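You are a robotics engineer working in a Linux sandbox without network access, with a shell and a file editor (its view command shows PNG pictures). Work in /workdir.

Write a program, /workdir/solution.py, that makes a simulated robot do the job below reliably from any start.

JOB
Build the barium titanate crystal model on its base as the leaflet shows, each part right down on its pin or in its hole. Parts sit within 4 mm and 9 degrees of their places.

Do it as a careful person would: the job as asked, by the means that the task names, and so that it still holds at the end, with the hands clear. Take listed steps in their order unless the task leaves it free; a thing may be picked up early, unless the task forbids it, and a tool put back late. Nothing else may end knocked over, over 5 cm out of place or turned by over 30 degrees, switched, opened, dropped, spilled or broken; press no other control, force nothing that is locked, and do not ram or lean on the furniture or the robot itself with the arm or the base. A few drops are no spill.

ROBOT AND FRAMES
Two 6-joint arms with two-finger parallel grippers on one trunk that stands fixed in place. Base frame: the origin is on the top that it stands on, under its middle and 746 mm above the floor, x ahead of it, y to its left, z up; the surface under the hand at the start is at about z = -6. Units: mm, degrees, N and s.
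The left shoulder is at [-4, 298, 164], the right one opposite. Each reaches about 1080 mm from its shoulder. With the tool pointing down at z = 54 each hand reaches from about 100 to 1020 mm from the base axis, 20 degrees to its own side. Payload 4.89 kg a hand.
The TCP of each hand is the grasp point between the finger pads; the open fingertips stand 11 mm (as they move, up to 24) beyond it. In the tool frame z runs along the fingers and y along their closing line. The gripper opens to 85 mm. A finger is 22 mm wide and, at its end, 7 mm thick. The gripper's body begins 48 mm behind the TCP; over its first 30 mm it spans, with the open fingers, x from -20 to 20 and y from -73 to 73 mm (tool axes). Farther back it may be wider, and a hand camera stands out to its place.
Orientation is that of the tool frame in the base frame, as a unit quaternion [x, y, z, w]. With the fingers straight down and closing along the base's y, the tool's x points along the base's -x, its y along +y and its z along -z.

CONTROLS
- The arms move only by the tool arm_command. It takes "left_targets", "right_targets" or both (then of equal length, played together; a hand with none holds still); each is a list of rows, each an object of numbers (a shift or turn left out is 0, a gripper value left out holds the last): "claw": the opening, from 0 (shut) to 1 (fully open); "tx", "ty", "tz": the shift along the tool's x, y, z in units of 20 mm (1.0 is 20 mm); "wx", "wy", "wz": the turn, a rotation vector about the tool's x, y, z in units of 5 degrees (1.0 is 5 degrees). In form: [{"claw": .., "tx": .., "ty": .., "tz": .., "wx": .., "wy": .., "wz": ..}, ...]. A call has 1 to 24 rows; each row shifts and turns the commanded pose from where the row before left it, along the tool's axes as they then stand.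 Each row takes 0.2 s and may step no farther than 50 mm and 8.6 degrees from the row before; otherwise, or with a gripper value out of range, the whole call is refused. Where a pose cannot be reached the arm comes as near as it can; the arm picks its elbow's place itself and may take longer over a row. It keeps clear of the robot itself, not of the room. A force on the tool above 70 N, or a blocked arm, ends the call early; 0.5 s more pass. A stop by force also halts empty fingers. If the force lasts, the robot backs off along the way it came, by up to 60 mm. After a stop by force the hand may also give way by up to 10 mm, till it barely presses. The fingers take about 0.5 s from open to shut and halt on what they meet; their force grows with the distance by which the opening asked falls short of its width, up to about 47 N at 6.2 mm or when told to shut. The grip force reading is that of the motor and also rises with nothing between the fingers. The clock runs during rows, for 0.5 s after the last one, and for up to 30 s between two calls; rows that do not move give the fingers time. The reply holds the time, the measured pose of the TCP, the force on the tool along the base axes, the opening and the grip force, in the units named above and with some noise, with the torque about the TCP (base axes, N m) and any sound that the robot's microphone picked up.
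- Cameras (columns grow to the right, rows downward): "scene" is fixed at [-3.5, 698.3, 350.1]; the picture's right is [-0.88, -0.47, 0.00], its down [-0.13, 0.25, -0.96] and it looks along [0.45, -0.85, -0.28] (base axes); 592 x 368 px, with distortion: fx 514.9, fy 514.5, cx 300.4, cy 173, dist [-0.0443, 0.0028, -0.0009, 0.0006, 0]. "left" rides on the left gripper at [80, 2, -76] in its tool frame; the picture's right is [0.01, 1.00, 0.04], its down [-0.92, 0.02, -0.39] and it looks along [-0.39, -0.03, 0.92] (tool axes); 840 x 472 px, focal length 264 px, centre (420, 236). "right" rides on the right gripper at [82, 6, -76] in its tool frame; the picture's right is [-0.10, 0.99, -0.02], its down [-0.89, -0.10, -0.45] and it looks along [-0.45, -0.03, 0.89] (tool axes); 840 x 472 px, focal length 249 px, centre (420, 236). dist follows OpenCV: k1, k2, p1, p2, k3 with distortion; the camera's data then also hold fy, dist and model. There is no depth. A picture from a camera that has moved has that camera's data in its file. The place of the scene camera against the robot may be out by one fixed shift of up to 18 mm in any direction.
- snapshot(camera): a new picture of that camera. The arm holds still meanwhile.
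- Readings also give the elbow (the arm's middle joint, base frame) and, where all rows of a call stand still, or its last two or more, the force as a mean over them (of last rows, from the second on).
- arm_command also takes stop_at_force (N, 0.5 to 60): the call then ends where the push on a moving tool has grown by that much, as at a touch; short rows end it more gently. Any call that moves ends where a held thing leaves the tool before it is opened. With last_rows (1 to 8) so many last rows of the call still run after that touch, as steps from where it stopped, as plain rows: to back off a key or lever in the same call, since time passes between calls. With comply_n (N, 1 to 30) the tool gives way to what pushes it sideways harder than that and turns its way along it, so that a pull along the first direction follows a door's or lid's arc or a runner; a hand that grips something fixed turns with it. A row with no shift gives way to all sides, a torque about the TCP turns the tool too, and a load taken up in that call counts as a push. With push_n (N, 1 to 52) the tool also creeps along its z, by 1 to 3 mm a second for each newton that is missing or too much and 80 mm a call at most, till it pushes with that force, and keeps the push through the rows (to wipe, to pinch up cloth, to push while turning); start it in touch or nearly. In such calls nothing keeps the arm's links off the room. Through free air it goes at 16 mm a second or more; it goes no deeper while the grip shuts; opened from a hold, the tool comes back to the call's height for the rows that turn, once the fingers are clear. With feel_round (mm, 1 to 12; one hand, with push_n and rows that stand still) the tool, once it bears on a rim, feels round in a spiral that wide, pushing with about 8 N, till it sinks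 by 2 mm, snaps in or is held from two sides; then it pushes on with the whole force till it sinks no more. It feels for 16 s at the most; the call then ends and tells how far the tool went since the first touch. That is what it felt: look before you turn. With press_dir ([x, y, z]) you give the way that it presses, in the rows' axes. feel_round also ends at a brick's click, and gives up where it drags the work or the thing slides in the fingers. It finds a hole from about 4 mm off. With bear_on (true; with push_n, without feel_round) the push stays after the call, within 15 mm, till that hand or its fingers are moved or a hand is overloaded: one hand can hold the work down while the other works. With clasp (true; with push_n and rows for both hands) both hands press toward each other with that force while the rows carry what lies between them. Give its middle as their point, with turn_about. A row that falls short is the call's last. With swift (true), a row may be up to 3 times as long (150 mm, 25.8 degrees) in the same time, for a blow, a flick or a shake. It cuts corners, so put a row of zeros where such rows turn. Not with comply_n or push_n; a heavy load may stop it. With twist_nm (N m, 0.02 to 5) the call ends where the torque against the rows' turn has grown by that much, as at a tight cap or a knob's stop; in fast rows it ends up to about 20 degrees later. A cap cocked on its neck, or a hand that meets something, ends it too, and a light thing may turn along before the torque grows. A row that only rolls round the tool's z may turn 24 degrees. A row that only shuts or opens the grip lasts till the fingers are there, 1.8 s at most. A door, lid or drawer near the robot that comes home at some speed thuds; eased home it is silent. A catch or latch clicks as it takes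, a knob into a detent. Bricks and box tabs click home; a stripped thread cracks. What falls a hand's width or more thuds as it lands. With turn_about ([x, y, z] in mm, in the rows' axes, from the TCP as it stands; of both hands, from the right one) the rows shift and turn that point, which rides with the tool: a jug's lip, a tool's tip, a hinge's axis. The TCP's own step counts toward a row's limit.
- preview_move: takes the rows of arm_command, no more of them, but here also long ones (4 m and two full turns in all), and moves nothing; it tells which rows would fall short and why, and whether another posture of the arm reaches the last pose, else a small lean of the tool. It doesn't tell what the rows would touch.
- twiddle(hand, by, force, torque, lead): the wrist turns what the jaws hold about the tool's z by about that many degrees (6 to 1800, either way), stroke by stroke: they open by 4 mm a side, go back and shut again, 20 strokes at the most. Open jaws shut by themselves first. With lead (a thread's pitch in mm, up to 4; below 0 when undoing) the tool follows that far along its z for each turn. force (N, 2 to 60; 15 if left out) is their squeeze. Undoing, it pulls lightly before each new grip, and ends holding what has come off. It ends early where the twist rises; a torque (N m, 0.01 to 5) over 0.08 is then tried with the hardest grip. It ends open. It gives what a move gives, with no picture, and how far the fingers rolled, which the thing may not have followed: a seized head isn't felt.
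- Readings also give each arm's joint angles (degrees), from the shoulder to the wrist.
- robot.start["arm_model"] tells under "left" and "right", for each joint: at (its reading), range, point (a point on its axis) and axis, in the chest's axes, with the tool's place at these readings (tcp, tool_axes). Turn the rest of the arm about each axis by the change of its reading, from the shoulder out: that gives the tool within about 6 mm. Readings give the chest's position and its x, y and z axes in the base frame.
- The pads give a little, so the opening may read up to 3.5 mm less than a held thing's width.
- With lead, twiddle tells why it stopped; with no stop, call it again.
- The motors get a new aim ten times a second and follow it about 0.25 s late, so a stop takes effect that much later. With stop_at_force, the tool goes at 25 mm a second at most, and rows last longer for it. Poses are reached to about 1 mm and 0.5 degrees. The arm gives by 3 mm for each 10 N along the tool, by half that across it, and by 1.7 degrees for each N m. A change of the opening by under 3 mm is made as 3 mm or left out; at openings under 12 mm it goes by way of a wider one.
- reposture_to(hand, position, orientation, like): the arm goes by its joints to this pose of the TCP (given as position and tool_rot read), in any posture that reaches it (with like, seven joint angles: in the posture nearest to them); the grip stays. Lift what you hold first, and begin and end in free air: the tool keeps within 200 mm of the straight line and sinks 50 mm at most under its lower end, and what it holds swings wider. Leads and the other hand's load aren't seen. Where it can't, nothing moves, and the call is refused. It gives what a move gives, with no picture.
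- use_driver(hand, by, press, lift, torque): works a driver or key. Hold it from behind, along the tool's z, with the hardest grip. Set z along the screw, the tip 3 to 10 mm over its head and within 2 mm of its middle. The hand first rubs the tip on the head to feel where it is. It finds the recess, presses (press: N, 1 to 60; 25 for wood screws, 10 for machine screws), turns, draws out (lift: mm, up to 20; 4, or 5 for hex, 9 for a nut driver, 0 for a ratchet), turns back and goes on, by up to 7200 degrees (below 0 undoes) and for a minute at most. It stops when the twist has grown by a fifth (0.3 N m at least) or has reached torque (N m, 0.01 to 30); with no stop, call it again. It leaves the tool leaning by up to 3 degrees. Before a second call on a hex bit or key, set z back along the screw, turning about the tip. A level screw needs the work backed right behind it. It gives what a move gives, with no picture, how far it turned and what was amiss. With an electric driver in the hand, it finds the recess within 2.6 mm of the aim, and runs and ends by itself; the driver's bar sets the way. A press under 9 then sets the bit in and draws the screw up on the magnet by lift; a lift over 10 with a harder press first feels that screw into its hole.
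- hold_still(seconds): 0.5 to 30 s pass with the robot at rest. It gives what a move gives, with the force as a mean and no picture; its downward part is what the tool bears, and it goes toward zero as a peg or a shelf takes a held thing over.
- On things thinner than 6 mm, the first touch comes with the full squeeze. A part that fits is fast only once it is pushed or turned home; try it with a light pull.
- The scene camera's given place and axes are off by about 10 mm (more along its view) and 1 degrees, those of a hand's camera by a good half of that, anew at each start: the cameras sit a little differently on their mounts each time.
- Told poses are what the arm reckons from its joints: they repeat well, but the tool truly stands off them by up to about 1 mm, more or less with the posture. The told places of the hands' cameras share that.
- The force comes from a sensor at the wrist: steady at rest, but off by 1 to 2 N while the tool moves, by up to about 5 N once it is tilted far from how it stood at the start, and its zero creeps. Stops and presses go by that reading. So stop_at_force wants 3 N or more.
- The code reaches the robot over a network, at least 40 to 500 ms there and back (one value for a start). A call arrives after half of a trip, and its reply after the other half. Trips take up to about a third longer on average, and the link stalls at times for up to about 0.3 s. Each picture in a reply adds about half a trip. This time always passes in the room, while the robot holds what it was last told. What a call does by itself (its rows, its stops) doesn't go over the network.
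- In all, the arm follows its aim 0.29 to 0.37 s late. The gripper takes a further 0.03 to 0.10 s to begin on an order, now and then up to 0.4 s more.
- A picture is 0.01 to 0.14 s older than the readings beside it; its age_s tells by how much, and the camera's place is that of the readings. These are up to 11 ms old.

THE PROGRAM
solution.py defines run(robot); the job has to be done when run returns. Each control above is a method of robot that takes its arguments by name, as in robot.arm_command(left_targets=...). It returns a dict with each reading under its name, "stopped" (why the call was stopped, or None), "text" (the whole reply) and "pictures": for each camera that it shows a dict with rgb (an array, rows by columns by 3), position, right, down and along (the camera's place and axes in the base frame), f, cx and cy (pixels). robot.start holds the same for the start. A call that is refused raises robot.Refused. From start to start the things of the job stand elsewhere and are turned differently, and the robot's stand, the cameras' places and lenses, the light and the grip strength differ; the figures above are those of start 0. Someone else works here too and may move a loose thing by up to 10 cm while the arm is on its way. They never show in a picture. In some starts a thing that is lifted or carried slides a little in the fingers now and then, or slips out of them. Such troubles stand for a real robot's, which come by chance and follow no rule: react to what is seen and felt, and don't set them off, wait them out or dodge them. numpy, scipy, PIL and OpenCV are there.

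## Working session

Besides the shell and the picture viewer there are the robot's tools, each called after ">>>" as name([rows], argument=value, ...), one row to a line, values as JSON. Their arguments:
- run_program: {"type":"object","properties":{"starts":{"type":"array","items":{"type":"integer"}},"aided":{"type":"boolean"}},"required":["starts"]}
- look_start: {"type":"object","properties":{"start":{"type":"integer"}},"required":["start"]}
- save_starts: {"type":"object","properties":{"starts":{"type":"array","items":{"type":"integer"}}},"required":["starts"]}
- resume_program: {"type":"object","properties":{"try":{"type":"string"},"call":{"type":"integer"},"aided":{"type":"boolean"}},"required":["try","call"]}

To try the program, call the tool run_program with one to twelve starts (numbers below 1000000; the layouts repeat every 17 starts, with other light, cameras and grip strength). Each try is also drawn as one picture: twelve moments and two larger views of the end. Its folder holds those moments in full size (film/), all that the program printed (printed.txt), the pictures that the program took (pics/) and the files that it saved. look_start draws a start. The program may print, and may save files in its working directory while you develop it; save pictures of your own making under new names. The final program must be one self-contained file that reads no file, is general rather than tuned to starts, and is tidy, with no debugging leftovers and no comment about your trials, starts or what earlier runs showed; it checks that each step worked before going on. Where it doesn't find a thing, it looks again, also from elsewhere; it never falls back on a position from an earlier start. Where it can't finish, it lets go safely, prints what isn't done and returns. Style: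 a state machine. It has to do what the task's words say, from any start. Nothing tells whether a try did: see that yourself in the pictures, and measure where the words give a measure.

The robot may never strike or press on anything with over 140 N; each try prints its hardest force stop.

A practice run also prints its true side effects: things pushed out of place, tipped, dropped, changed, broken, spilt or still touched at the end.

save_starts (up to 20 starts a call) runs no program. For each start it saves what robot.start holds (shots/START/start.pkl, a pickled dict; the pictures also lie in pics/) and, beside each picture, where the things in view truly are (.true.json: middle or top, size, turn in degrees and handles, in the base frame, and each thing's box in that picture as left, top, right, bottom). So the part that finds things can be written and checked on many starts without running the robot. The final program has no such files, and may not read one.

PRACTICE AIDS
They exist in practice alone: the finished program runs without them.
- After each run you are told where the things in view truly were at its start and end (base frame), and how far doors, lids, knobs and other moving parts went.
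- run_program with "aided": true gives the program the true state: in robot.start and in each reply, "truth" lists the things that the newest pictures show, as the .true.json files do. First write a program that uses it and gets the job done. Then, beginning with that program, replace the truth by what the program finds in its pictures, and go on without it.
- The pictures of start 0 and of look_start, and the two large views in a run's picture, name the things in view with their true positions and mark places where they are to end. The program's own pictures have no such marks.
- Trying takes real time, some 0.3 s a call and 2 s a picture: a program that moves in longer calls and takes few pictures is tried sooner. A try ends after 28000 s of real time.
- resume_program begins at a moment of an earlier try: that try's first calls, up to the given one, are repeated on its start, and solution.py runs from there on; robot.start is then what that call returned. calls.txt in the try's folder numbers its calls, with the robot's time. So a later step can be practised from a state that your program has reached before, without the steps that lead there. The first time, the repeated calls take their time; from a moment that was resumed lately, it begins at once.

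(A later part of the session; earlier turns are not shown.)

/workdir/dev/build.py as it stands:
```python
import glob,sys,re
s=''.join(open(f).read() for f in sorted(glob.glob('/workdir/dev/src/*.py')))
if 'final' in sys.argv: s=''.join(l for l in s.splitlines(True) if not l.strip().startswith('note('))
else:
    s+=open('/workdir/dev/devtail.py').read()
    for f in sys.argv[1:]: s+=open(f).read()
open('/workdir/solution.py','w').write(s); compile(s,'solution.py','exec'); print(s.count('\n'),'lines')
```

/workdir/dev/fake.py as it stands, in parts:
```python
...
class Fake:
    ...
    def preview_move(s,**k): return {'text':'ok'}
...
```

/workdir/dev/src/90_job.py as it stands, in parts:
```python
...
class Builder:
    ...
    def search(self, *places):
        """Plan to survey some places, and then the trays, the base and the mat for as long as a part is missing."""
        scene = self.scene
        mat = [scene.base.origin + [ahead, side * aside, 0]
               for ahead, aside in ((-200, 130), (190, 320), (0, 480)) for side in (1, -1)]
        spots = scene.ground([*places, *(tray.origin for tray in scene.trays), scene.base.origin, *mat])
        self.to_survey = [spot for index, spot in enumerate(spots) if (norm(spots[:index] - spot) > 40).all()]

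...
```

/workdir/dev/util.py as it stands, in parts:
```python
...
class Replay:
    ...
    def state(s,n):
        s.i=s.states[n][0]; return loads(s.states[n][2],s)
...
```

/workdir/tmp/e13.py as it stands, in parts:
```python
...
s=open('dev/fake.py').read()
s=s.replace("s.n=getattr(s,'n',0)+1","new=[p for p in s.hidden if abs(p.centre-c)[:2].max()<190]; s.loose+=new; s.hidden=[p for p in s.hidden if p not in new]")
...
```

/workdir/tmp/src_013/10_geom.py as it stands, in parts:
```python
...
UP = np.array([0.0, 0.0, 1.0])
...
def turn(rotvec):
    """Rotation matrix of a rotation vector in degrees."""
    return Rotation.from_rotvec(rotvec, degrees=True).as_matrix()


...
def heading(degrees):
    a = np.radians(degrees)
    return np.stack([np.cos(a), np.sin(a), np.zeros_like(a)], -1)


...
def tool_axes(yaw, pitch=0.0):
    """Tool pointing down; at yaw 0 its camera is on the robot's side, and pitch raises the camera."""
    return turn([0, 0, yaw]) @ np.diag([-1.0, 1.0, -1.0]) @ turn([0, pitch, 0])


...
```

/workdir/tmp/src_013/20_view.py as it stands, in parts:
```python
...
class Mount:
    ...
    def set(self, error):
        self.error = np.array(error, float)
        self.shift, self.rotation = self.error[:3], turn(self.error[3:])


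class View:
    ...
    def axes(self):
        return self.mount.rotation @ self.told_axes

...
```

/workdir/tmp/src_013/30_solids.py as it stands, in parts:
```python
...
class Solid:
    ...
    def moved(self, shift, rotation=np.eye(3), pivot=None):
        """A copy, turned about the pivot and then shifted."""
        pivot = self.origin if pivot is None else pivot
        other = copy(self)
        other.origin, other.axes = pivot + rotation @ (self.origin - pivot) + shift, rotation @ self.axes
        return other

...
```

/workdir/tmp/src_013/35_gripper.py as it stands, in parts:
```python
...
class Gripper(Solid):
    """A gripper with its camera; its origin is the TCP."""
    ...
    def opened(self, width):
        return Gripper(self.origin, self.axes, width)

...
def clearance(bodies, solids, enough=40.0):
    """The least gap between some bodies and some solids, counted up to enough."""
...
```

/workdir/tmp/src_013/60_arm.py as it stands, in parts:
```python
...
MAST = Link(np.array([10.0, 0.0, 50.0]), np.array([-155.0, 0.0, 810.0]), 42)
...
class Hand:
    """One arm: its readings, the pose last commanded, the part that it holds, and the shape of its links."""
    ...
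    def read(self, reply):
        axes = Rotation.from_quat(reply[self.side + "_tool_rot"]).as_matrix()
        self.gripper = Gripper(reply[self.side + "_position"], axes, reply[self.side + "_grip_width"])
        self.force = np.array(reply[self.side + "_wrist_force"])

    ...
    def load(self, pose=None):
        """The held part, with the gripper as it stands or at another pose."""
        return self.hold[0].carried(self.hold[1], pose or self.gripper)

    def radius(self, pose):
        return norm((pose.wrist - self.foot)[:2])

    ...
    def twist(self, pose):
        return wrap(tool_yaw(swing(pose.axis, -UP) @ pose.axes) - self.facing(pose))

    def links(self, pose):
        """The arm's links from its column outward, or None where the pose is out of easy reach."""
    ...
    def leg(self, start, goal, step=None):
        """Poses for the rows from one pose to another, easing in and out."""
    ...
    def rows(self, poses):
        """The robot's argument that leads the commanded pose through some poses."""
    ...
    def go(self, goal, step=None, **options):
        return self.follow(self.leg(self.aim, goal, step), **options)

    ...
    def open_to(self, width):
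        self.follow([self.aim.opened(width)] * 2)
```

>>> run_program(starts=[117,118,120,123,127,126])

```text
start 117: the program ran to its end; ended at 569 s after 451 calls; force stops 0; side effects: none; picture: runs/013_start117/film.png
truly, at the start (base frame, mm): crystal model base middle [295.0, -84.0, 8.0], turned -95.0 degrees; green ball middle [333.0, -436.0, 16.0], turned 83.0 degrees; green ball middle [245.0, -434.0, 16.0], turned 166.0 degrees; corner rod middle [411.0, 233.0, 55.0], turned 149.0 degrees; green ball middle [314.0, -387.0, 16.0], turned 137.0 degrees; green ball middle [269.0, -377.0, 16.0], turned 80.0 degrees; corner rod middle [356.0, 232.0, 55.0], turned -64.0 degrees; green ball middle [263.0, -294.0, 16.0], turned -147.0 degrees; corner rod middle [319.0, 235.0, 57.0], turned 88.0 degrees; green ball middle [357.0, -251.0, 16.0], turned -149.0 degrees; corner rod middle [241.0, 221.0, 55.0], turned 1.0 degrees; stalked red ball middle [451.0, 281.0, 44.0], turned 8.0 degrees; stalked red ball middle [385.0, 283.0, 44.0], turned 73.0 degrees; stalked red ball middle [322.0, 299.0, 46.0], turned 88.0 degrees; stalked red ball middle [275.0, 283.0, 44.0], turned -141.0 degrees; drilled red ball middle [171.0, -427.0, 13.0], turned -168.0 degrees
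truly, at the end (base frame, mm): crystal model base middle [295.0, -84.0, 8.0], turned -95.0 degrees; green ball middle [232.0, -137.0, 27.0], turned 7.0 degrees; green ball middle [245.0, -434.0, 16.0], turned 166.0 degrees; corner rod middle [411.0, 233.0, 55.0], turned 149.0 degrees; green ball middle [314.0, -387.0, 16.0], turned 137.0 degrees; green ball middle [269.0, -377.0, 16.0], turned 80.0 degrees; corner rod middle [356.0, 232.0, 55.0], turned -64.0 degrees; green ball middle [241.0, -20.0, 27.0], turned -156.0 degrees; green ball middle [263.0, -294.0, 16.0], turned -147.0 degrees; corner rod middle [319.0, 235.0, 57.0], turned 88.0 degrees; green ball middle [358.0, -30.0, 27.0], turned -148.0 degrees; green ball middle [349.0, -147.0, 27.0], turned -112.0 degrees; corner rod middle [241.0, 221.0, 55.0], turned 1.0 degrees; stalked red ball middle [300.0, -25.0, 57.0], turned 8.0 degrees; stalked red ball middle [290.0, -142.0, 57.0], turned 73.0 degrees; stalked red ball middle [236.0, -79.0, 57.0], turned 58.0 degrees
approach: no drilled red ball is within reach
grasp: the fingers met something beside the drilled red ball
survey: the right arm was stopped on its way
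grasp: the fingers met something beside the drilled red ball
grasp: the fingers met something beside the drilled red ball
survey: the right arm was stopped on its way
Not fitted: drilled red ball, corner rod, corner rod, corner rod, corner rod, square frame, green ball, green ball, green ball, green ball

start 118: the program ran to its end; ended at 932 s after 492 calls; force stops 0; side effects: none; picture: runs/013_start118/film.png
truly, at the start (base frame, mm): crystal model base middle [323.0, -129.0, 13.0], turned -96.0 degrees; green ball middle [282.0, 254.0, 22.0], turned -89.0 degrees; green ball middle [355.0, 257.0, 22.0], turned -71.0 degrees; corner rod middle [196.0, -461.0, 62.0], turned 48.0 degrees; green ball middle [282.0, 193.0, 22.0], turned 48.0 degrees; green ball middle [338.0, 187.0, 22.0], turned -72.0 degrees; corner rod middle [263.0, -447.0, 64.0], turned -94.0 degrees; green ball middle [250.0, 135.0, 22.0], turned -10.0 degrees; green ball middle [322.0, 118.0, 22.0], turned -61.0 degrees; corner rod middle [308.0, -457.0, 62.0], turned 27.0 degrees; green ball middle [229.0, 41.0, 22.0], turned 61.0 degrees; green ball middle [305.0, 48.0, 22.0], turned 161.0 degrees; corner rod middle [387.0, -434.0, 62.0], turned 90.0 degrees; stalked red ball middle [197.0, -509.0, 52.0], turned -94.0 degrees; stalked red ball middle [258.0, -513.0, 52.0], turned -94.0 degrees; stalked red ball middle [319.0, -517.0, 52.0], turned -94.0 degrees
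truly, at the end (base frame, mm): crystal model base middle [323.0, -129.0, 13.0], turned -96.0 degrees; green ball middle [269.0, -62.0, 155.0], turned -148.0 degrees; green ball middle [390.0, -74.0, 155.0], turned -71.0 degrees; corner rod middle [256.0, -184.0, 92.0], turned 48.0 degrees; green ball middle [377.0, -196.0, 155.0], turned 77.0 degrees; green ball middle [268.0, -62.0, 33.0], turned -72.0 degrees; corner rod middle [268.0, -62.0, 92.0], turned -94.0 degrees; green ball middle [391.0, -75.0, 33.0], turned -10.0 degrees; green ball middle [377.0, -197.0, 33.0], turned -61.0 degrees; corner rod middle [391.0, -74.0, 92.0], turned 27.0 degrees; green ball middle [257.0, -184.0, 155.0], turned 16.0 degrees; green ball middle [256.0, -183.0, 33.0], turned 161.0 degrees; corner rod middle [377.0, -196.0, 92.0], turned 90.0 degrees; stalked red ball middle [262.0, -122.0, 64.0], turned 131.0 degrees; stalked red ball middle [316.0, -190.0, 64.0], turned -124.0 degrees; stalked red ball middle [330.0, -68.0, 64.0], turned -79.0 degrees
The model is built.

start 120: the program ran to its end; ended at 816 s after 527 calls; force stops 0; side effects: none; picture: runs/013_start120/film.png
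truly, at the start (base frame, mm): crystal model base middle [331.0, -85.0, 15.0], turned -91.0 degrees; green ball middle [237.0, -239.0, 23.0], turned 60.0 degrees; green ball middle [309.0, -267.0, 23.0], turned -46.0 degrees; corner rod middle [270.0, 163.0, 62.0], turned -85.0 degrees; green ball middle [226.0, -304.0, 23.0], turned 47.0 degrees; green ball middle [279.0, -335.0, 23.0], turned 112.0 degrees; corner rod middle [326.0, 167.0, 62.0], turned -85.0 degrees; green ball middle [211.0, -386.0, 23.0], turned -53.0 degrees; green ball middle [260.0, -396.0, 23.0], turned -42.0 degrees; corner rod middle [357.0, 165.0, 60.0], turned -152.0 degrees; green ball middle [201.0, -450.0, 23.0], turned -128.0 degrees; green ball middle [262.0, -462.0, 23.0], turned 133.0 degrees; corner rod middle [425.0, 160.0, 60.0], turned -122.0 degrees; stalked red ball middle [279.0, 123.0, 49.0], turned -122.0 degrees; stalked red ball middle [331.0, 107.0, 51.0], turned -85.0 degrees; stalked red ball middle [370.0, 114.0, 49.0], turned -54.0 degrees
truly, at the end (base frame, mm): crystal model base middle [330.0, -84.0, 15.0], turned -92.0 degrees; green ball middle [388.0, -29.0, 33.0], turned 61.0 degrees; green ball middle [385.0, -141.0, 33.0], turned 0.0 degrees; corner rod middle [386.0, -141.0, 87.0], turned -85.0 degrees; green ball middle [273.0, -139.0, 33.0], turned -37.0 degrees; green ball middle [386.0, -141.0, 145.0], turned 102.0 degrees; corner rod middle [276.0, -26.0, 87.0], turned -85.0 degrees; green ball middle [277.0, -26.0, 145.0], turned -99.0 degrees; green ball middle [389.0, -29.0, 145.0], turned -37.0 degrees; corner rod middle [273.0, -139.0, 87.0], turned -165.0 degrees; green ball middle [273.0, -139.0, 145.0], turned -158.0 degrees; green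 ball middle [276.0, -26.0, 33.0], turned 107.0 degrees; corner rod middle [388.0, -29.0, 87.0], turned -122.0 degrees; stalked red ball middle [275.0, -82.0, 61.0], turned 163.0 degrees; stalked red ball middle [329.0, -140.0, 61.0], turned -115.0 degrees; stalked red ball middle [386.0, -85.0, 61.0], turned -39.0 degrees
insert: the stalked red ball did not go right down
insert: the stalked red ball did not go right down
align: the stalked red ball is not over its seat
insert: the drilled red ball did not go right down
The model is built.

start 123: the program ran to its end; ended at 906 s after 497 calls; force stops 0; side effects: none; picture: runs/013_start123/film.png
truly, at the start (base frame, mm): crystal model base middle [367.0, -128.0, 17.0], turned -97.0 degrees; green ball middle [272.0, 249.0, 25.0], turned 47.0 degrees; green ball middle [337.0, 245.0, 25.0], turned 45.0 degrees; corner rod middle [223.0, -440.0, 63.0], turned -154.0 degrees; green ball middle [277.0, 203.0, 25.0], turned 55.0 degrees; green ball middle [347.0, 198.0, 25.0], turned 86.0 degrees; corner rod middle [272.0, -459.0, 63.0], turned -70.0 degrees; green ball middle [273.0, 135.0, 25.0], turned 54.0 degrees; green ball middle [342.0, 130.0, 25.0], turned -84.0 degrees; corner rod middle [299.0, -474.0, 63.0], turned 99.0 degrees; green ball middle [268.0, 67.0, 25.0], turned -90.0 degrees; green ball middle [338.0, 63.0, 25.0], turned -86.0 degrees; corner rod middle [368.0, -465.0, 65.0], turned -95.0 degrees; stalked red ball middle [170.0, -513.0, 52.0], turned -173.0 degrees; stalked red ball middle [247.0, -518.0, 54.0], turned -95.0 degrees; stalked red ball middle [305.0, -523.0, 54.0], turned -95.0 degrees
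truly, at the end (base frame, mm): crystal model base middle [367.0, -128.0, 17.0], turned -97.0 degrees; green ball middle [303.0, -179.0, 152.0], turned 1.0 degrees; green ball middle [418.0, -192.0, 152.0], turned 15.0 degrees; corner rod middle [302.0, -179.0, 91.0], turned 176.0 degrees; green ball middle [317.0, -64.0, 152.0], turned 100.0 degrees; green ball middle [431.0, -77.0, 152.0], turned 133.0 degrees; corner rod middle [316.0, -64.0, 91.0], turned -70.0 degrees; green ball middle [432.0, -77.0, 36.0], turned 54.0 degrees; green ball middle [316.0, -64.0, 36.0], turned -84.0 degrees; corner rod middle [418.0, -192.0, 91.0], turned 113.0 degrees; green ball middle [303.0, -179.0, 36.0], turned -90.0 degrees; green ball middle [418.0, -192.0, 36.0], turned -86.0 degrees; corner rod middle [432.0, -77.0, 91.0], turned -96.0 degrees; stalked red ball middle [309.0, -121.0, 65.0], turned 172.0 degrees; stalked red ball middle [425.0, -135.0, 65.0], turned -95.0 degrees; stalked red ball middle [360.0, -186.0, 65.0], turned -50.0 degrees
The model is built.

start 127: the program ran to its end; ended at 899 s after 576 calls; force stops 0; side effects: none; picture: runs/013_start127/film.png
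truly, at the start (base frame, mm): crystal model base middle [340.0, -148.0, 12.0], turned -94.0 degrees; green ball middle [231.0, 215.0, 20.0], turned -110.0 degrees; green ball middle [304.0, 207.0, 20.0], turned 133.0 degrees; corner rod middle [197.0, -430.0, 60.0], turned -99.0 degrees; green ball middle [250.0, 174.0, 20.0], turned -68.0 degrees; green ball middle [322.0, 159.0, 20.0], turned 77.0 degrees; corner rod middle [254.0, -439.0, 60.0], turned -99.0 degrees; green ball middle [257.0, 88.0, 20.0], turned 60.0 degrees; green ball middle [315.0, 112.0, 20.0], turned 107.0 degrees; corner rod middle [333.0, -442.0, 58.0], turned -166.0 degrees; green ball middle [262.0, 21.0, 20.0], turned 176.0 degrees; green ball middle [337.0, 44.0, 20.0], turned 115.0 degrees; corner rod middle [367.0, -457.0, 60.0], turned -99.0 degrees; stalked red ball middle [187.0, -492.0, 49.0], turned -99.0 degrees; stalked red ball middle [244.0, -500.0, 49.0], turned -99.0 degrees; stalked red ball middle [284.0, -511.0, 47.0], turned -69.0 degrees
truly, at the end (base frame, mm): crystal model base middle [340.0, -148.0, 12.0], turned -94.0 degrees; green ball middle [278.0, -202.0, 146.0], turned -110.0 degrees; green ball middle [402.0, -95.0, 146.0], turned 105.0 degrees; corner rod middle [279.0, -202.0, 86.0], turned -98.0 degrees; green ball middle [287.0, -87.0, 146.0], turned -7.0 degrees; green ball middle [279.0, -202.0, 31.0], turned 137.0 degrees; corner rod middle [287.0, -87.0, 86.0], turned -99.0 degrees; green ball middle [402.0, -95.0, 31.0], turned 60.0 degrees; green ball middle [393.0, -209.0, 146.0], turned 138.0 degrees; corner rod middle [402.0, -95.0, 86.0], turned -166.0 degrees; green ball middle [393.0, -210.0, 31.0], turned 177.0 degrees; green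 ball middle [287.0, -87.0, 31.0], turned 71.0 degrees; corner rod middle [393.0, -209.0, 86.0], turned -99.0 degrees; stalked red ball middle [283.0, -144.0, 59.0], turned 111.0 degrees; stalked red ball middle [336.0, -206.0, 59.0], turned -69.0 degrees; stalked red ball middle [398.0, -152.0, 59.0], turned -69.0 degrees
approach: a green ball is no longer where it was
approach: a drilled red ball is no longer where it was
insert: the drilled red ball did not go right down
insert: the drilled red ball did not go right down
insert: the drilled red ball did not go right down
The model is built.

start 126: the program ran to its end; ended at 937 s after 513 calls; force stops 0; side effects: none; picture: runs/013_start126/film.png
truly, at the start (base frame, mm): crystal model base middle [345.0, 10.0, 10.0], turned -87.0 degrees; green ball middle [400.0, -366.0, 18.0], turned 104.0 degrees; green ball middle [353.0, -343.0, 18.0], turned -136.0 degrees; corner rod middle [408.0, 347.0, 57.0], turned -58.0 degrees; green ball middle [432.0, -266.0, 18.0], turned 173.0 degrees; green ball middle [341.0, -292.0, 18.0], turned 95.0 degrees; corner rod middle [378.0, 337.0, 57.0], turned 64.0 degrees; green ball middle [384.0, -231.0, 18.0], turned 26.0 degrees; green ball middle [335.0, -224.0, 18.0], turned -172.0 degrees; corner rod middle [295.0, 350.0, 57.0], turned -126.0 degrees; green ball middle [380.0, -138.0, 18.0], turned -104.0 degrees; green ball middle [322.0, -174.0, 18.0], turned -80.0 degrees; corner rod middle [236.0, 377.0, 57.0], turned -3.0 degrees; stalked red ball middle [430.0, 418.0, 47.0], turned 89.0 degrees; stalked red ball middle [371.0, 419.0, 47.0], turned 89.0 degrees; stalked red ball middle [294.0, 405.0, 45.0], turned 178.0 degrees
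truly, at the end (base frame, mm): crystal model base middle [345.0, 10.0, 10.0], turned -87.0 degrees; green ball middle [291.0, -51.0, 146.0], turned 43.0 degrees; green ball middle [284.0, 66.0, 146.0], turned -95.0 degrees; corner rod middle [401.0, 72.0, 85.0], turned -58.0 degrees; green ball middle [407.0, -45.0, 29.0], turned 174.0 degrees; green ball middle [401.0, 72.0, 146.0], turned 125.0 degrees; corner rod middle [407.0, -45.0, 85.0], turned 69.0 degrees; green ball middle [283.0, 65.0, 29.0], turned 10.0 degrees; green ball middle [290.0, -52.0, 29.0], turned -143.0 degrees; corner rod middle [284.0, 66.0, 85.0], turned -112.0 degrees; green ball middle [401.0, 72.0, 29.0], turned -105.0 degrees; green ball middle [407.0, -45.0, 146.0], turned -125.0 degrees; corner rod middle [291.0, -52.0, 85.0], turned 27.0 degrees; stalked red ball middle [404.0, 13.0, 58.0], turned 89.0 degrees; stalked red ball middle [342.0, 68.0, 58.0], turned 89.0 degrees; stalked red ball middle [348.0, -49.0, 58.0], turned -152.0 degrees
align: the corner rod is not over its seat
align: the corner rod is not over its seat
The model is built.
```

```bash
cd /workdir; f=runs/013_start117/out.txt; n=$(grep -n "== APPROACH 10" $f | head -1 | cut -d: -f1); tail -n +$n $f | grep -v -E "neighbours|tray|refind|follow base|offset" | cut -c1-260 | awk '/preview/{c++; if(c>6 && c%12) next} {print}' | head -70
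```

```text
[267] == APPROACH 10 #63 cpu 76
[268] preview right hand would fall short: row 11 (row 11: the arm would meet the robot's body; short by 68.0 mm and 0.0 degrees; another posture of the arm reaches the last pose) [ 179.02 -419.71   26.76]
[269] preview right hand would fall short: row 14 (row 14: the arm would meet the robot's body; short by 68.0 mm and 0.0 degrees; another posture of the arm reaches the last pose) [ 179.02 -419.71   26.76]
[270] preview right hand would fall short: row 11 (row 11: the arm would meet the robot's body; short by 68.0 mm and 0.0 degrees; another posture of the arm reaches the last pose) [ 179.02 -419.71   26.96]
[271] preview right hand would fall short: row 14 (row 14: the arm would meet the robot's body; short by 68.0 mm and 0.0 degrees; another posture of the arm reaches the last pose) [ 179.02 -419.71   26.96]
[272] preview right hand would fall short: row 11 (row 11: the arm would meet the robot's body; short by 65.0 mm and 0.0 degrees; no clear posture reaches the last pose from here) [ 179.02 -419.71   29.96]
[273] preview right hand would fall short: row 14 (row 14: the arm would meet the robot's body; short by 65.0 mm and 0.0 degrees; no clear posture reaches the last pose from here; it does with the tool turned by [1 [ 179.02 -419.71   29.96]
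[279] preview right hand would fall short: row 14 (row 14: the arm would meet the robot's body; short by 68.0 mm and 0.0 degrees; another posture of the arm reaches the last pose) [ 179.02 -419.71   26.96]
[281] right 11 t 420.90 [ 540.34 -196.01  460.  ] err [ 0.36 -0.19  0.2 ] [-0.23  0.11 -0.  ] F [-0.4  0.5 -0.6] w 28.50 None 
[293] preview left hand would fall short: row 16 (row 16: the arm would meet the robot's body; short by 67.0 mm and 0.0 degrees; no clear posture reaches the last pose from here) [ 173.08 -423.14   30.92]
[305] preview left hand would fall short: row 17 (row 17: the arm would meet the robot's body; short by 68.0 mm and 0.0 degrees; another posture of the arm reaches the last pose) [ 173.48 -424.1    27.99]
[317] preview left hand would fall short: row 15 (row 15: the arm would meet the robot's body; short by 67.0 mm and 0.0 degrees; another posture of the arm reaches the last pose) [ 173.61 -425.12   27.99]
[329] right 6 t 440.30 [466.   -79.32 460.  ] err [-0.7   0.72  0.  ] [-0.34  0.11 -0.11] F [ 0.6 -0.1 -0.4] w 28.50 None 
[332] right 6 t 442.70 [ 540.34 -196.01  460.  ] err [0.36 0.51 0.2 ] [-0.    0.11 -0.  ] F [ 0.3  0.7 -0.4] w 28.50 None 
[333] preview left hand would fall short: row 16 (row 16: the arm would meet the robot's body; short by 64.0 mm and 0.0 degrees; no clear posture reaches the last pose from here) [ 173.08 -423.14   33.92]
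[342] right 6 t 447.80 [ 389.4 -143.6  460. ] err [-0.1  0.4  0.4] [-0.11  0.11 -0.11] F [ 0.3  0.1 -0.5] w 28.50 None 
[346] right 6 t 450.60 [ 540.34 -196.01  460.  ] err [-0.04  0.61 -0.4 ] [ 0.34 -0.11 -0.  ] F [-0.2  0.2 -0.5] w 28.50 None 
[349] preview left hand would fall short: row 14 (row 14: the arm would meet the robot's body; short by 63.0 mm and 0.0 degrees; another posture of the arm reaches the last pose) [ 180.1  -422.32   26.96]
[356] right 6 t 455.30 [466.   -79.32 460.  ] err [-0.7   0.52 -0.2 ] [ 0.34 -0.23 -0.  ] F [ 0.1 -0.4 -0.3] w 28.50 None 
[359] right 6 t 457.80 [ 540.34 -196.01  460.  ] err [-0.34 -0.39  0.1 ] [-0.23 -0.   -0.  ] F [-0.2  0.3 -0.3] w 28.50 None 
[363] right 6 t 460.50 [ 389.4 -143.6  460. ] err [-0.1 -0.1  0.4] [ 0.  0. -0.] F [ 1.   0.2 -0.5] w 28.50 None 
[367] right 5 t 463.10 [466.   -79.32 460.  ] err [-0.    0.52  0.  ] [-0.    0.11 -0.  ] F [-0.3  0.1 -0.2] w 28.50 None 
[370] right 5 t 465.40 [ 389.4 -143.6  460. ] err [ 0.1  0.2 -0.3] [ 0.11  0.   -0.  ] F [ 0.4  0.6 -0.2] w 28.50 None 
[371] preview left hand would fall short: row 16 (row 16: the arm would meet the robot's body; short by 70.0 mm and 0.0 degrees; no clear posture reaches the last pose from here) [ 175.06 -415.76   29.96]
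[374] !! no drilled red ball is within reach 
[374] == RECOVER 10 #64 cpu 98
[375] == SURVEY 10 #65 cpu 98
[377] right 15 t 472.40 [ 195.7  -264.1   150.42] err [ 0.5  -1.4   0.38] [-0.07  0.08 -0.03] F [-0.2  1.8  1.5] w 85.00 None 
[382] right 4 t 475.00 [ 115.3  -224.53  149.64] err [ 0.4  -0.77 -0.14] [ 0.02 -0.07  0.03] F [-0.2  1.8  1.3] w 85.00 None 
[385] right 17 t 480.00 [ 256.35 -512.05  229.65] err [1.05 0.05 0.25] [ 0.13 -0.26  0.1 ] F [ 0.5  0.4 -0.3] w 85.00 None 
[388] right 6 t 482.40 [ 386.01 -406.82  209.85] err [ 0.59  0.62 -0.65] [0.04 0.06 0.11] F [0.8 0.2 0.7] w 85.00 None 
[389] [ 169.65 -425.12   -0.04] 4 [('RodTray', -2), ('BallTray', 172)] lacking [] tilted
[389] == APPROACH 10 #66 cpu 103
[391] right 7 t 489.30 [ 180.43 -422.36  164.79] err [-0.33 -0.14 -0.49] [-0.01  0.21  0.05] F [1.1 1.3 1.2] w 45.20 None 
[392] sighted drilled red ball [ 1.21  0.38 -0.01] 0.59 64 15.00 [-0.68 -0.18 -0.71] 45.43
[393] right 4 t 491.10 [ 181.64 -421.97   81.75] err [ 0.06 -0.43  3.45] [-0.06  0.31 -0.07] F [1.1 0.8 1.6] w 45.20 None 
[394] sighted drilled red ball [ 0.49 -1.08 -0.06] 0.62 64 15.01 [-0.68 -0.18 -0.71] 45.43
[394] == GRASP 10 #67 cpu 104
[395] right 12 t 492.60 [ 182.13 -423.06   26.7 ] err [-0.53  0.76 57.5 ] [-0.04  0.23 -0.05] F [0.8 1.2 1.6] w 45.20 None 
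[396] right 7 t 494.70 [ 181.6 -422.3  139.2] err [ 0.3 -0.5 -0.1] [ 0.06 -0.14  0.1 ] F [1.1 1.  0.6] w 45.20 None 
[396] !! the fingers met something beside the drilled red ball 
[396] == RECOVER 10 #68 cpu 104
[397] == SURVEY 10 #69 cpu 104
[399] right 9 t 498.40 [ 200.39 -284.91  243.96] err [ -16.49 -121.89  -92.86] [-6.1  39.74 12.89] F [1.1 1.1 0.9] w 85.00 stopped in row 4 (right hand): the arm was blocked (arm near the robot's body); the commanded pose is now the measured one {'stops so far
[399] !! the right arm was stopped on its way 
[399] == RECOVER 10 #70 cpu 104
[400] == SURVEY 10 #71 cpu 104
[402] left 11 t 503.70 [444.28  47.59 153.24] err [-0.28  0.61  0.06] [-0.15  0.26 -0.01] F [-0.6 -1.9 -0.8] w 84.70 None {'stops so far': 1}
[405] left 18 t 508.60 [327.8  119.74 253.62] err [-0.4  -0.04 -0.92] [-0.06 -0.21  0.18] F [ 0.2 -0.7 -0.8] w 84.70 None {'stops so far': 1}
[410] left 13 t 512.70 [296.28 227.79 255.68] err [-0.48  0.41 -0.78] [-0.14 -0.09  0.24] F [-0.1 -0.3 -0.6] w 84.70 None {'stops so far': 1}
[413] left 11 t 516.10 [480.04 305.47 155.57] err [ 0.06 -0.27  0.03] [ 0.11  0.1  -0.03] F [-1.4 -0.2 -1.3] w 84.70 None {'stops so far': 1}
[414] [347.86 190.56  -0.04] 4 [('RodTray', -2), ('BallTray', 172)] lacking [] tilted
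[414] == APPROACH 10 #72 cpu 107
[416] right 3 t 520.10 [ 182.13 -423.06  164.79] err [-0.03 -0.34 -0.19] [-0.03 -0.05 -0.06] F [1.1 1.  0.8] w 45.20 None {'stops so far': 1}
[417] sighted drilled red ball [-0.41  0.25 -0.04] 0.47 64 15.00 [-0.68 -0.18 -0.71] 45.43
[418] right 4 t 521.90 [ 181.72 -422.81   82.01] err [-0.42  0.31  2.89] [-0.01  0.07 -0.07] F [0.6 0.9 1.4] w 45.20 None {'stops so far': 1}
[419] sighted drilled red ball [ 0.3  -0.24 -0.06] 0.62 64 15.00 [-0.68 -0.18 -0.71] 45.43
[419] == GRASP 10 #73 cpu 108
[420] right 12 t 523.30 [ 182.01 -423.05   26.95] err [-0.71  0.55 58.15] [-0.05 -0.   -0.15] F [1.  0.8 1.2] w 45.20 None {'stops so far': 1}
[421] right 7 t 525.50 [ 181.3 -422.5  140.1] err [-0.1 -0.3 -0.2] [-0. -0. -0.] F [1.2 1.1 0.4] w 45.20 None {'stops so far': 1}
[421] !! the fingers met something beside the drilled red ball 
[421] == RECOVER 10 #74 cpu 108
[422] == SURVEY 10 #75 cpu 108
[424] right 12 t 531.00 [ 197.63 -264.83  150.42] err [-0.33 -0.27 -0.32] [0.04 0.23 0.17] F [-0.3  1.1  1.3] w 85.00 None {'stops so far': 1}
[429] right 24 t 537.90 [ 200.91 -306.95  513.96] err [ 0.69  0.55 -0.06] [-0.06 -0.11  0.11] F [0.4 1.  0.1] w 85.00 None {'stops so far': 1}
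[430] right 14 t 541.50 [ 202.04 -320.96  243.96] err [ 0.16 -0.04 -0.16] [-0.08  0.14  0.45] F [-0.1  0.  -0.2] w 85.00 None {'stops so far': 1}
[433] right 20 t 546.80 [ 224.48 -488.94  232.36] err [ 0.02  0.44 -0.76] [0.02 0.24 0.01] F [0.3 0.1 0.1] w 85.00 None {'stops so far': 1}
[436] right 8 t 549.60 [ 333.5  -412.77  150.33] err [ 0.2   0.57 -0.43] [-0.18 -0.09  0.19] F [0.8 0.5 0.6] w 85.00 None {'stops so far': 1}
[437] [ 171.58 -425.85   -0.04] 4 [('RodTray', -2), ('BallTray', 172)] lacking [] tilted
[437] == APPROACH 10 #76 cpu 113
```

```bash
cd /workdir && cat > tmp/h_probe.py <<'EOF'

def _run(robot):
    L, R = Hand(robot, "left"), Hand(robot, "right")
    for h in (L, R): h.go(h.aim.moved((350 - h.aim.origin[2]) * UP).opened(45))
    L.go(Gripper([340, 300, 345], tool_axes(0), 45)); R.go(Gripper([340, -380, 345], tool_axes(0), 45))
    out = []
    def probe(h, d, a, yaw, pitch, roll=0):
        pose = Gripper(R.foot + d * heading(a) + 27 * UP, tool_axes(yaw, pitch) @ turn([roll, 0, 0]), 45)
        if h.links(pose) is None or abs(h.twist(pose)) > 165: return
        top = pose.moved(200 * UP)
        try: way = h.leg(h.aim, top)
        except Setback: return
        way = way[::-(len(way) // 10 + 1)][::-1]
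        text = robot.preview_move(**h.rows(way + [pose.moved(z * UP) for z in range(180, -1, -20)]))["text"]
        out.append((h.side, d, a, yaw, pitch, roll, len(way), text))
    for h in (R, L):
        for d in (110, 122, 134, 146):
            for yaw in range(0, 360, 45):
                for pitch in (0, 20, 45, 63, -20, -40):
                    probe(h, d, 0, yaw, pitch)
        for d in (110, 125, 140, 155, 170):
            for a in (-45, -22, 22, 45, 67, 90):
                probe(h, d, a, a, 30)
        if h is R:
            R.go(Gripper([600, -250, 560], tool_axes(0), 45)); L.go(Gripper([280, 0, 345], tool_axes(0), 45))
    pickle.dump(out, open("probe.pkl", "wb"))
EOF
python dev/build.py tmp/h_probe.py
```

```text
2066 lines
```

>>> run_program(starts=[117], aided=true)

```text
start 117: the program ran to its end; ended at 41 s after 218 calls; force stops 0; side effects: none; picture: runs/014_start117/film.png
truly, at the start (base frame, mm): crystal model base middle [295.0, -84.0, 8.0], turned -95.0 degrees; green ball middle [333.0, -436.0, 16.0], turned 83.0 degrees; green ball middle [245.0, -434.0, 16.0], turned 166.0 degrees; corner rod middle [411.0, 233.0, 55.0], turned 149.0 degrees; green ball middle [314.0, -387.0, 16.0], turned 137.0 degrees; green ball middle [269.0, -377.0, 16.0], turned 80.0 degrees; corner rod middle [356.0, 232.0, 55.0], turned -64.0 degrees; green ball middle [263.0, -294.0, 16.0], turned -147.0 degrees; corner rod middle [319.0, 235.0, 57.0], turned 88.0 degrees; green ball middle [357.0, -251.0, 16.0], turned -149.0 degrees; corner rod middle [241.0, 221.0, 55.0], turned 1.0 degrees; stalked red ball middle [451.0, 281.0, 44.0], turned 8.0 degrees; stalked red ball middle [385.0, 283.0, 44.0], turned 73.0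 degrees; stalked red ball middle [322.0, 299.0, 46.0], turned 88.0 degrees; stalked red ball middle [275.0, 283.0, 44.0], turned -141.0 degrees; drilled red ball middle [171.0, -427.0, 13.0], turned -168.0 degrees
truly, at the end (base frame, mm): crystal model base middle [295.0, -84.0, 8.0], turned -95.0 degrees; corner rod middle [411.0, 233.0, 55.0], turned 149.0 degrees; corner rod middle [356.0, 232.0, 55.0], turned -64.0 degrees; corner rod middle [319.0, 235.0, 57.0], turned 88.0 degrees; green ball middle [287.0, -241.0, 16.0], turned -98.0 degrees; corner rod middle [241.0, 221.0, 55.0], turned 1.0 degrees; stalked red ball middle [451.0, 281.0, 44.0], turned 8.0 degrees; stalked red ball middle [385.0, 283.0, 44.0], turned 73.0 degrees; stalked red ball middle [322.0, 299.0, 46.0], turned 88.0 degrees; stalked red ball middle [275.0, 283.0, 44.0], turned -141.0 degrees; square frame middle [343.0, 130.0, 14.0], turned 75.0 degrees; crystal model leaflet middle [573.0, -86.0, 132.0], turned -96.0 degrees; rod board middle [347.0, 190.0, 4.0], turned 88.0 degrees
```

```bash
cd /workdir && cat > tmp/t.py <<'EOF'
import pickle,re,collections
O=pickle.load(open('runs/014_start117/probe.pkl','rb')); D=collections.OrderedDict()
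for side,d,a,yaw,pitch,roll,n,t in O:
    if 'fall short' in t:
        rows=[int(x) for x in re.findall(r'\d+',t.split('(')[0])]; why=re.search(r'row \d+: ([^;]*)',t).group(1)
        r='%d%s%s'%(27+200-20*(rows[0]-n) if rows[0]>n else 999,'b' if 'body' in why else 'o' if 'other' in why else 's' if 'itself' in why else '?', '+' if 'another posture' in t else '')
    else: r='ok'
    D.setdefault((side[0],a,yaw,pitch),[]).append(f'{d}:{r}')
for k,v in D.items(): print(*k,'|',*v)
print(set(re.sub(r'[-\d.]+','#',re.sub(r'rows? [\d, ]+','R ',t))[:330] for *_,t in O if 'turned' in t))
EOF
python tmp/t.py | cut -c1-700
```

```text
r 0 0 45 | 110:207b 122:67b+ 134:ok 146:ok
r 0 0 63 | 110:187b 122:67b+ 134:ok 146:ok
r 0 45 45 | 110:207b 122:87b 134:67b+ 146:ok
r 0 45 63 | 110:207b 122:87b 134:67b+ 146:ok
r 0 180 -40 | 110:207b 122:67b+ 134:ok 146:ok
r 0 225 -40 | 110:207b 122:87b 134:67b+ 146:ok
r 0 270 63 | 110:999b 122:999b 134:999b 146:999b
r 0 315 45 | 110:999b 122:999b 134:999b 146:207b+
r 0 315 63 | 110:999b 122:999b 134:999b 146:207b+
r 0 90 63 | 146:47b
r 0 270 45 | 146:999b
r -45 -45 30 | 110:207b 125:167b+ 140:ok 155:ok 170:ok
r -22 -22 30 | 110:207b 125:167b+ 140:ok 155:ok 170:ok
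r 22 22 30 | 110:207b 125:147b+ 140:ok 155:ok 170:ok
r 45 45 30 | 110:207b 125:167b+ 140:ok 155:ok 170:ok
r 67 67 30 | 110:207b 125:167b+ 140:ok 155:ok 170:ok
r 90 90 30 | 110:207b 125:167b+ 140:ok 155:ok 170:ok
l 0 0 0 | 110:999o 122:999o 134:999o 146:999o
l 0 0 20 | 110:999o 122:999o 134:999o 146:999o+
l 0 0 45 | 110:999o 122:999o+ 134:999o+
l 0 0 -20 | 110:999o 122:999o 134:999o 146:999o
l 0 0 -40 | 110:999o 122:999o 134:999o 146:999o
l 0 45 0 | 110:999o 122:999o 134:999o 146:999o
l 0 45 20 | 110:999o 122:999o 134:999o+ 146:999o+
l 0 45 45 | 110:999o 122:999o 134:999o+ 146:ok
l 0 45 63 | 110:207o 122:87b 134:67b+ 146:ok
l 0 45 -20 | 110:999o
l 0 90 0 | 110:999o 122:999o 134:999o 146:999o
l 0 90 20 | 110:999o 122:999o 134:999o 146:999o
l 0 90 45 | 110:999o 122:999o 134:999o 146:999o
l 0 90 63 | 110:999o 122:999o 134:999o 146:999o
l 0 135 0 | 110:999o 122:999o 134:999o 146:999o
l 0 135 20 | 110:999o 122:999o 134:999o 146:999o
l 0 135 45 | 110:999o 122:999o 134:999o 146:999o
l 0 135 63 | 110:999o 122:999o 134:999o 146:999o
l 0 180 0 | 110:999o 122:999o 134:999o 146:999o
l 0 180 20 | 110:999o 122:999o 134:999o 146:999o
l 0 180 45 | 110:999o 122:999o 134:999o 146:999o
l 0 180 63 | 110:999o 122:999o 134:999o 146:999o
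l 0 180 -20 | 110:999o 122:999o+ 134:999o+ 146:999o+
l 0 180 -40 | 110:999o+ 122:999o+ 134:999o+ 146:999o+
l 0 225 0 | 110:999o 122:999o 134:999o 146:999o
l 0 225 20 | 110:999o
l 0 225 -20 | 110:999o 122:999o 134:999o+ 146:999o+
l 0 225 -40 | 110:999o 122:87b 134:67b+ 146:ok
l 0 270 0 | 110:999o 122:999o 134:999o 146:999o
l 0 270 -20 | 110:999o 122:999o 134:999o 146:999o
l 0 270 -40 | 110:999o 122:999o 134:999o 146:999o
l 0 315 0 | 110:999o 122:999o 134:999o 146:999o
l 0 315 -20 | 110:999o 122:999o 134:999o 146:999o
l 0 315 -40 | 110:999o 122:999o 134:999o 146:999o
l 22 22 30 | 110:999o 125:999o+ 140:999o+ 155:999o+ 170:999o+
l 45 45 30 | 110:999o 125:999o+ 140:999o+ 155:999o+ 170:999o+
l 67 67 30 | 110:999o 125:999o 140:999o 155:999o 170:999o
{'left hand would fall short: R (R : the arm would meet the other arm; short by # mm and # degrees; no clear posture reaches the last pose from here; it does with the tool turned by [#, #, #] degrees about the base axes)', "right hand would fall short: R (R : the arm would meet the robot's body; short by # mm and # degrees; no clear posture reaches the last pose from here; it does with the tool turned by [#, #, #] degrees about the base axes)"}
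```

```bash
cd /workdir && python - <<'EOF'
import pickle
O=pickle.load(open('runs/014_start117/probe.pkl','rb'))
for o in O[:2]+O[9:11]+[x for x in O if x[1]==125][:1]: print(o)
EOF
cat > tmp/h_probe.py <<'EOF'

def _run(robot):
    L, R = Hand(robot, "left"), Hand(robot, "right")
    for h in (L, R): h.go(h.aim.moved((350 - h.aim.origin[2]) * UP).opened(45))
    L.go(Gripper([340, 300, 345], tool_axes(0), 45)); R.go(Gripper([340, -380, 345], tool_axes(0), 45))
    out = []
    for yaw, pitch, width in ((0, 45, 45), (0, 45, 20), (0, 60, 45), (0, 30, 45), (25, 45, 45)):
        R.go(Gripper(R.foot + [200, 0, 240], tool_axes(yaw, pitch), width)); R.open_to(width)
        for d in range(106, 142, 4):
            for z in (15, 22, 29, 36, 50, 65, 80, 95, 110, 140, 170, 200):
                pose = Gripper(R.foot + [d, 0, z], tool_axes(yaw, pitch), width)
                out.append((yaw, pitch, width, d, z, robot.preview_move(**R.rows([pose.moved([60, 0, 0]), pose]))["text"]))
    pickle.dump(out, open("probe.pkl", "wb"))
EOF
python dev/build.py tmp/h_probe.py
```

```text
('right', 110, 0, 0, 45, 0, 8, "right hand would fall short: row 9, 10, 11, 12, 13, 14, 15, 16, 17, 18 (row 9: the arm would meet the robot's body; short by 6.0 mm and 0.0 degrees; no clear posture reaches the last pose from here; it does with the tool turned by [-21.0, 0.0, 21.0] degrees about the base axes)")
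('right', 110, 0, 0, 63, 0, 6, "right hand would fall short: row 8, 9, 10, 11, 12, 13, 14, 15, 16 (row 8: the arm would meet the robot's body; short by 19.0 mm and 0.0 degrees; no clear posture reaches the last pose from here; it does with the tool turned by [-14.0, 0.0, 27.0] degrees about the base axes)")
('right', 122, 0, 0, 45, 0, 8, "right hand would fall short: row 16, 17, 18 (row 16: the arm would meet the robot's body; short by 14.0 mm and 0.0 degrees; another posture of the arm reaches the last pose)")
('right', 122, 0, 0, 63, 0, 6, "right hand would fall short: row 14, 15, 16 (row 14: the arm would meet the robot's body; short by 11.0 mm and 0.0 degrees; another posture of the arm reaches the last pose)")
('right', 125, -45, -45, 30, 0, 9, "right hand would fall short: row 12, 13, 14, 15, 16, 17, 18, 19 (row 12: the arm would meet the robot's body; short by 5.0 mm and 0.0 degrees; another posture of the arm reaches the last pose)")
2053 lines
```

>>> run_program(starts=[117], aided=true)

```text
start 117: the program ran to its end; ended at 83 s after 554 calls; force stops 0; side effects: none; picture: runs/015_start117/film.png
truly, at the start (base frame, mm): crystal model base middle [295.0, -84.0, 8.0], turned -95.0 degrees; green ball middle [333.0, -436.0, 16.0], turned 83.0 degrees; green ball middle [245.0, -434.0, 16.0], turned 166.0 degrees; corner rod middle [411.0, 233.0, 55.0], turned 149.0 degrees; green ball middle [314.0, -387.0, 16.0], turned 137.0 degrees; green ball middle [269.0, -377.0, 16.0], turned 80.0 degrees; corner rod middle [356.0, 232.0, 55.0], turned -64.0 degrees; green ball middle [263.0, -294.0, 16.0], turned -147.0 degrees; corner rod middle [319.0, 235.0, 57.0], turned 88.0 degrees; green ball middle [357.0, -251.0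, 16.0], turned -149.0 degrees; corner rod middle [241.0, 221.0, 55.0], turned 1.0 degrees; stalked red ball middle [451.0, 281.0, 44.0], turned 8.0 degrees; stalked red ball middle [385.0, 283.0, 44.0], turned 73.0 degrees; stalked red ball middle [322.0, 299.0, 46.0], turned 88.0 degrees; stalked red ball middle [275.0, 283.0, 44.0], turned -141.0 degrees; drilled red ball middle [171.0, -427.0, 13.0], turned -168.0 degrees
truly, at the end (base frame, mm): crystal model base middle [295.0, -84.0, 8.0], turned -95.0 degrees; green ball middle [333.0, -436.0, 16.0], turned 83.0 degrees; green ball middle [245.0, -434.0, 16.0], turned 166.0 degrees; corner rod middle [411.0, 233.0, 55.0], turned 149.0 degrees; green ball middle [314.0, -387.0, 16.0], turned 137.0 degrees; green ball middle [269.0, -377.0, 16.0], turned 80.0 degrees; corner rod middle [356.0, 232.0, 55.0], turned -64.0 degrees; green ball middle [342.0, -337.0, 16.0], turned -112.0 degrees; green ball middle [263.0, -294.0, 16.0], turned -147.0 degrees; corner rod middle [319.0, 235.0, 57.0], turned 88.0 degrees; corner rod middle [241.0, 221.0, 55.0], turned 1.0 degrees; stalked red ball middle [451.0, 281.0, 44.0], turned 8.0 degrees; stalked red ball middle [385.0, 283.0, 44.0], turned 73.0 degrees; stalked red ball middle [322.0, 299.0, 46.0], turned 88.0 degrees; stalked red ball middle [275.0, 283.0, 44.0], turned -141.0 degrees; drilled red ball middle [171.0, -427.0, 13.0], turned -168.0 degrees
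```

```bash
cd /workdir && python - <<'EOF'
import pickle,collections
O=pickle.load(open('runs/015_start117/probe.pkl','rb')); D=collections.OrderedDict()
for yaw,pitch,w,d,z,t in O: D.setdefault(z,collections.OrderedDict()).setdefault((yaw,pitch,w),[]).append('.' if 'fall' not in t else '+' if 'another' in t else 'X')
print(list(D[15]),'d=106..138 step 4')
for z in sorted(D,reverse=True): print('%3d'%z,*[''.join(v) for v in D[z].values()],sep='   ')
EOF
```

```text
[(0, 45, 45), (0, 45, 20), (0, 60, 45), (0, 30, 45), (25, 45, 45)] d=106..138 step 4
200   XX.......   XX.......   X........   XX.......   XXX......
170   X........   XX.......   XX.......   XXXXX....   XXX......
140   X........   X........   .........   XXXXXX...   XX.......
110   .........   .........   .........   XXXXXX...   .........
 95   X........   XX.......   .........   XXXXX....   XX.......
 80   XXXX.....   XXXXX....   XXXX.....   XXXX.....   XXXXXX...
 65   XXXX.....   XXXXX....   XXXXX....   XXXXX....   XXXXXX...
 50   XXXX.....   XXXXX....   XXXXX....   XXXXX....   XXXXXX...
 36   XXX......   XXXX.....   XXXXX....   XXXX.....   XXXXX....
 29   XX.......   XX.......   XXX......   XXXX.....   XXX......
 22   .........   .........   .........   XXXX.....   X........
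 15   .........   .........   .........   XXX......   .........
```

```bash
cd /workdir; cat > tmp/t.py <<'EOF'
exec(open('dev/util.py').read())
R=Replay('runs/013_start117')
for i,c in enumerate(R.calls):
    if c[0]=='arm_command' and c[2]['stopped'] and 'blocked' in c[2]['stopped']:
        n=max(k for k,s in enumerate(R.states) if s[0]<=i); b=R.state(n); h=b.rig.hands[1]
        j=max(j for j in range(i) if R.calls[j][0] in('arm_command','hold_still')); h.read(R.calls[j][2]); p=h.gripper; print(i,c[2]['stopped'][:40],p.origin,p.axis)
        for r in c[1]['right_targets']:
            p=Gripper(p.origin+p.axes@[20*r[a] for a in('tx','ty','tz')],p.axes@turn([5*r[a] for a in('wx','wy','wz')]),r.get('claw',p.width/85)*85); L=h.links(p)
            print('  ',p.origin,p.width,round(h.radius(p)),[round(clearance([p],[x])) for x in [h.column,*L[:4]]],round(clearance(L,[MAST])))
        h.read(c[2]); print(h.gripper.origin,c[2]['right_joint angles'])
EOF
python tmp/t.py; for s in 120 127 126; do echo --- $s; grep -B9 '!!' runs/013_start$s/out.txt | grep -E "!!|load|depth|offset|sighted|neigh|felt" | cut -c1-150; done
```

```text
398 stopped in row 4 (right hand): the arm w [ 182.  -422.8  139. ] [-0.68 -0.18 -0.71]
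   [ 182.77 -417.07  143.37] 85.0 287 [40, 18, 36, 40, 40] 40
   [ 184.66 -403.15  153.98] 85.0 278 [40, 17, 35, 40, 40] 40
   [ 187.31 -383.51  168.95] 85.0 263 [40, 17, 33, 40, 40] 40
   [ 189.97 -363.86  183.93] 85.0 247 [40, 22, 33, 40, 40] 40
   [ 192.63 -344.21  198.9 ] 85.0 230 [40, 31, 40, 40, 40] 40
   [ 195.28 -324.56  213.88] 85.0 215 [40, 40, 40, 40, 40] 40
   [ 197.94 -304.92  228.85] 85.0 203 [40, 40, 40, 40, 40] 40
   [ 199.82 -291.    239.46] 85.0 196 [40, 40, 40, 40, 40] 40
   [ 200.59 -285.27  243.83] 85.0 194 [40, 40, 40, 40, 40] 40
[ 183.9 -406.8  151.1] [-17.4, -28.1, 0.0, 139.8, 76.4, 110.4, -24.3]
446 stopped in row 4 (right hand): the arm w [ 181.9 -421.9  139.2] [-0.69 -0.18 -0.7 ]
   [ 182.71 -416.16  143.55] 85.0 288 [40, 18, 36, 40, 40] 40
   [ 184.67 -402.24  154.13] 85.0 278 [40, 17, 35, 40, 40] 40
   [ 187.45 -382.57  169.05] 85.0 264 [40, 18, 33, 40, 40] 40
   [ 190.22 -362.91  183.98] 85.0 248 [40, 23, 34, 40, 40] 40
   [ 193.   -343.24  198.9 ] 85.0 232 [40, 32, 40, 40, 40] 40
   [ 195.77 -323.58  213.83] 85.0 217 [40, 40, 40, 40, 40] 40
   [ 198.55 -303.91  228.76] 85.0 205 [40, 40, 40, 40, 40] 40
   [ 200.51 -289.98  239.33] 85.0 199 [40, 40, 40, 40, 40] 40
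   [ 201.32 -284.25  243.68] 85.0 197 [40, 40, 40, 40, 40] 40
[ 184.  -406.   151.1] [-17.2, -28.0, 0.0, 139.7, 76.3, 110.3, -24.2]
--- 120
[196] load [-2.74  0.13  0.23] [-0.38 -1.9   0.02] 0.72 168
[197] depth0 [ 0.15 -0.65 -3.3 ]
[199] load [ -0.63  -1.01 -37.  ] [ 0.9  -3.04  0.05] 0.52 103
[199] !! the stalked red ball did not go right down 
[205] load [ 0.54 -0.06  2.56] [0.15 2.54 0.02] 0.61 105
[206] depth0 [ 0.37 -0.25  0.48]
[210] load [-20.55  -0.06  -3.21] [  0.02 -16.74  -0.1 ] 0.65 83
[210] offset [ 8.82 -0.4   1.16] 16.59
[210] !! the stalked red ball did not go right down 
[218] load [20.41  0.7   3.45] [-0.14 17.04  0.06] 0.58 162
[218] !! the stalked red ball is not over its seat 
[310] load [-1.33 -0.76  1.7 ] [0.18 2.   0.04] 0.64 66
[311] depth0 [ 0.95  0.47 -2.86]
[313] load [0.06 0.2  0.1 ] [-0.2   0.15  0.01] 0.71 72
[313] offset [ 1.46  1.58 -2.8 ] 0.31
[313] !! the drilled red ball did not go right down 
--- 127
[141] offset [ 0.19 -0.22 -0.39] 1.65
[144] sighted green ball [ 0.2  -0.46 -0.01] 0.33 64 -60.00 [ 0.  0. -1.] 50.72
[144] !! a green ball is no longer where it was 
[281] offset [ 0.6   0.1  -0.28] 0.20
[284] sighted drilled red ball [ 0.29 -0.87 -0.01] 0.59 64 -45.00 [ 0.  0. -1.] 44.93
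[284] neighbours gr0.78 gr0.86 gr0.88 gr0.77 dr0.55
[286] sighted drilled red ball [-0.29 -0.34 -0.02] 0.31 64 -44.98 [ 0.  0. -1.] 44.93
[286] !! a drilled red ball is no longer where it was 
[311] load [ 0.19 -0.09  1.03] [-0.2   1.86  0.03] 0.59 64
[312] depth0 [ 0.39 -0.03 -2.96]
[314] load [-0.12 -0.35  0.2 ] [-0.06  0.87  0.01] 0.65 80
[314] offset [ 1.32 -0.31 -2.85] 0.71
[314] !! the drilled red ball did not go right down 
[323] depth0 [ 0.55 -0.03  6.2 ]
[324] depth [0.95 2.17 5.9 ]
[328] load [ 0.73 -0.12 -1.15] [-0.21  0.12  0.01] 0.61 82
[328] offset [-0.31  1.7   7.01] 0.25
[328] !! the drilled red ball did not go right down 
[337] depth0 [ 0.21 -0.59  7.02]
[338] depth [-0.39  2.11  6.92]
[342] load [ 0.24  0.02 -0.04] [-0.01  1.14 -0.  ] 0.56 79
[342] offset [-0.06  2.28  6.76] 1.20
[342] !! the drilled red ball did not go right down 
--- 126
[342] load [7.44 0.25 5.62] [-0.1   8.38  0.01] 0.49 237
[342] !! the corner rod is not over its seat 
[348] load [-7.63  0.28 -4.45] [-0.16 -8.45  0.03] 0.65 203
[348] !! the corner rod is not over its seat 
```

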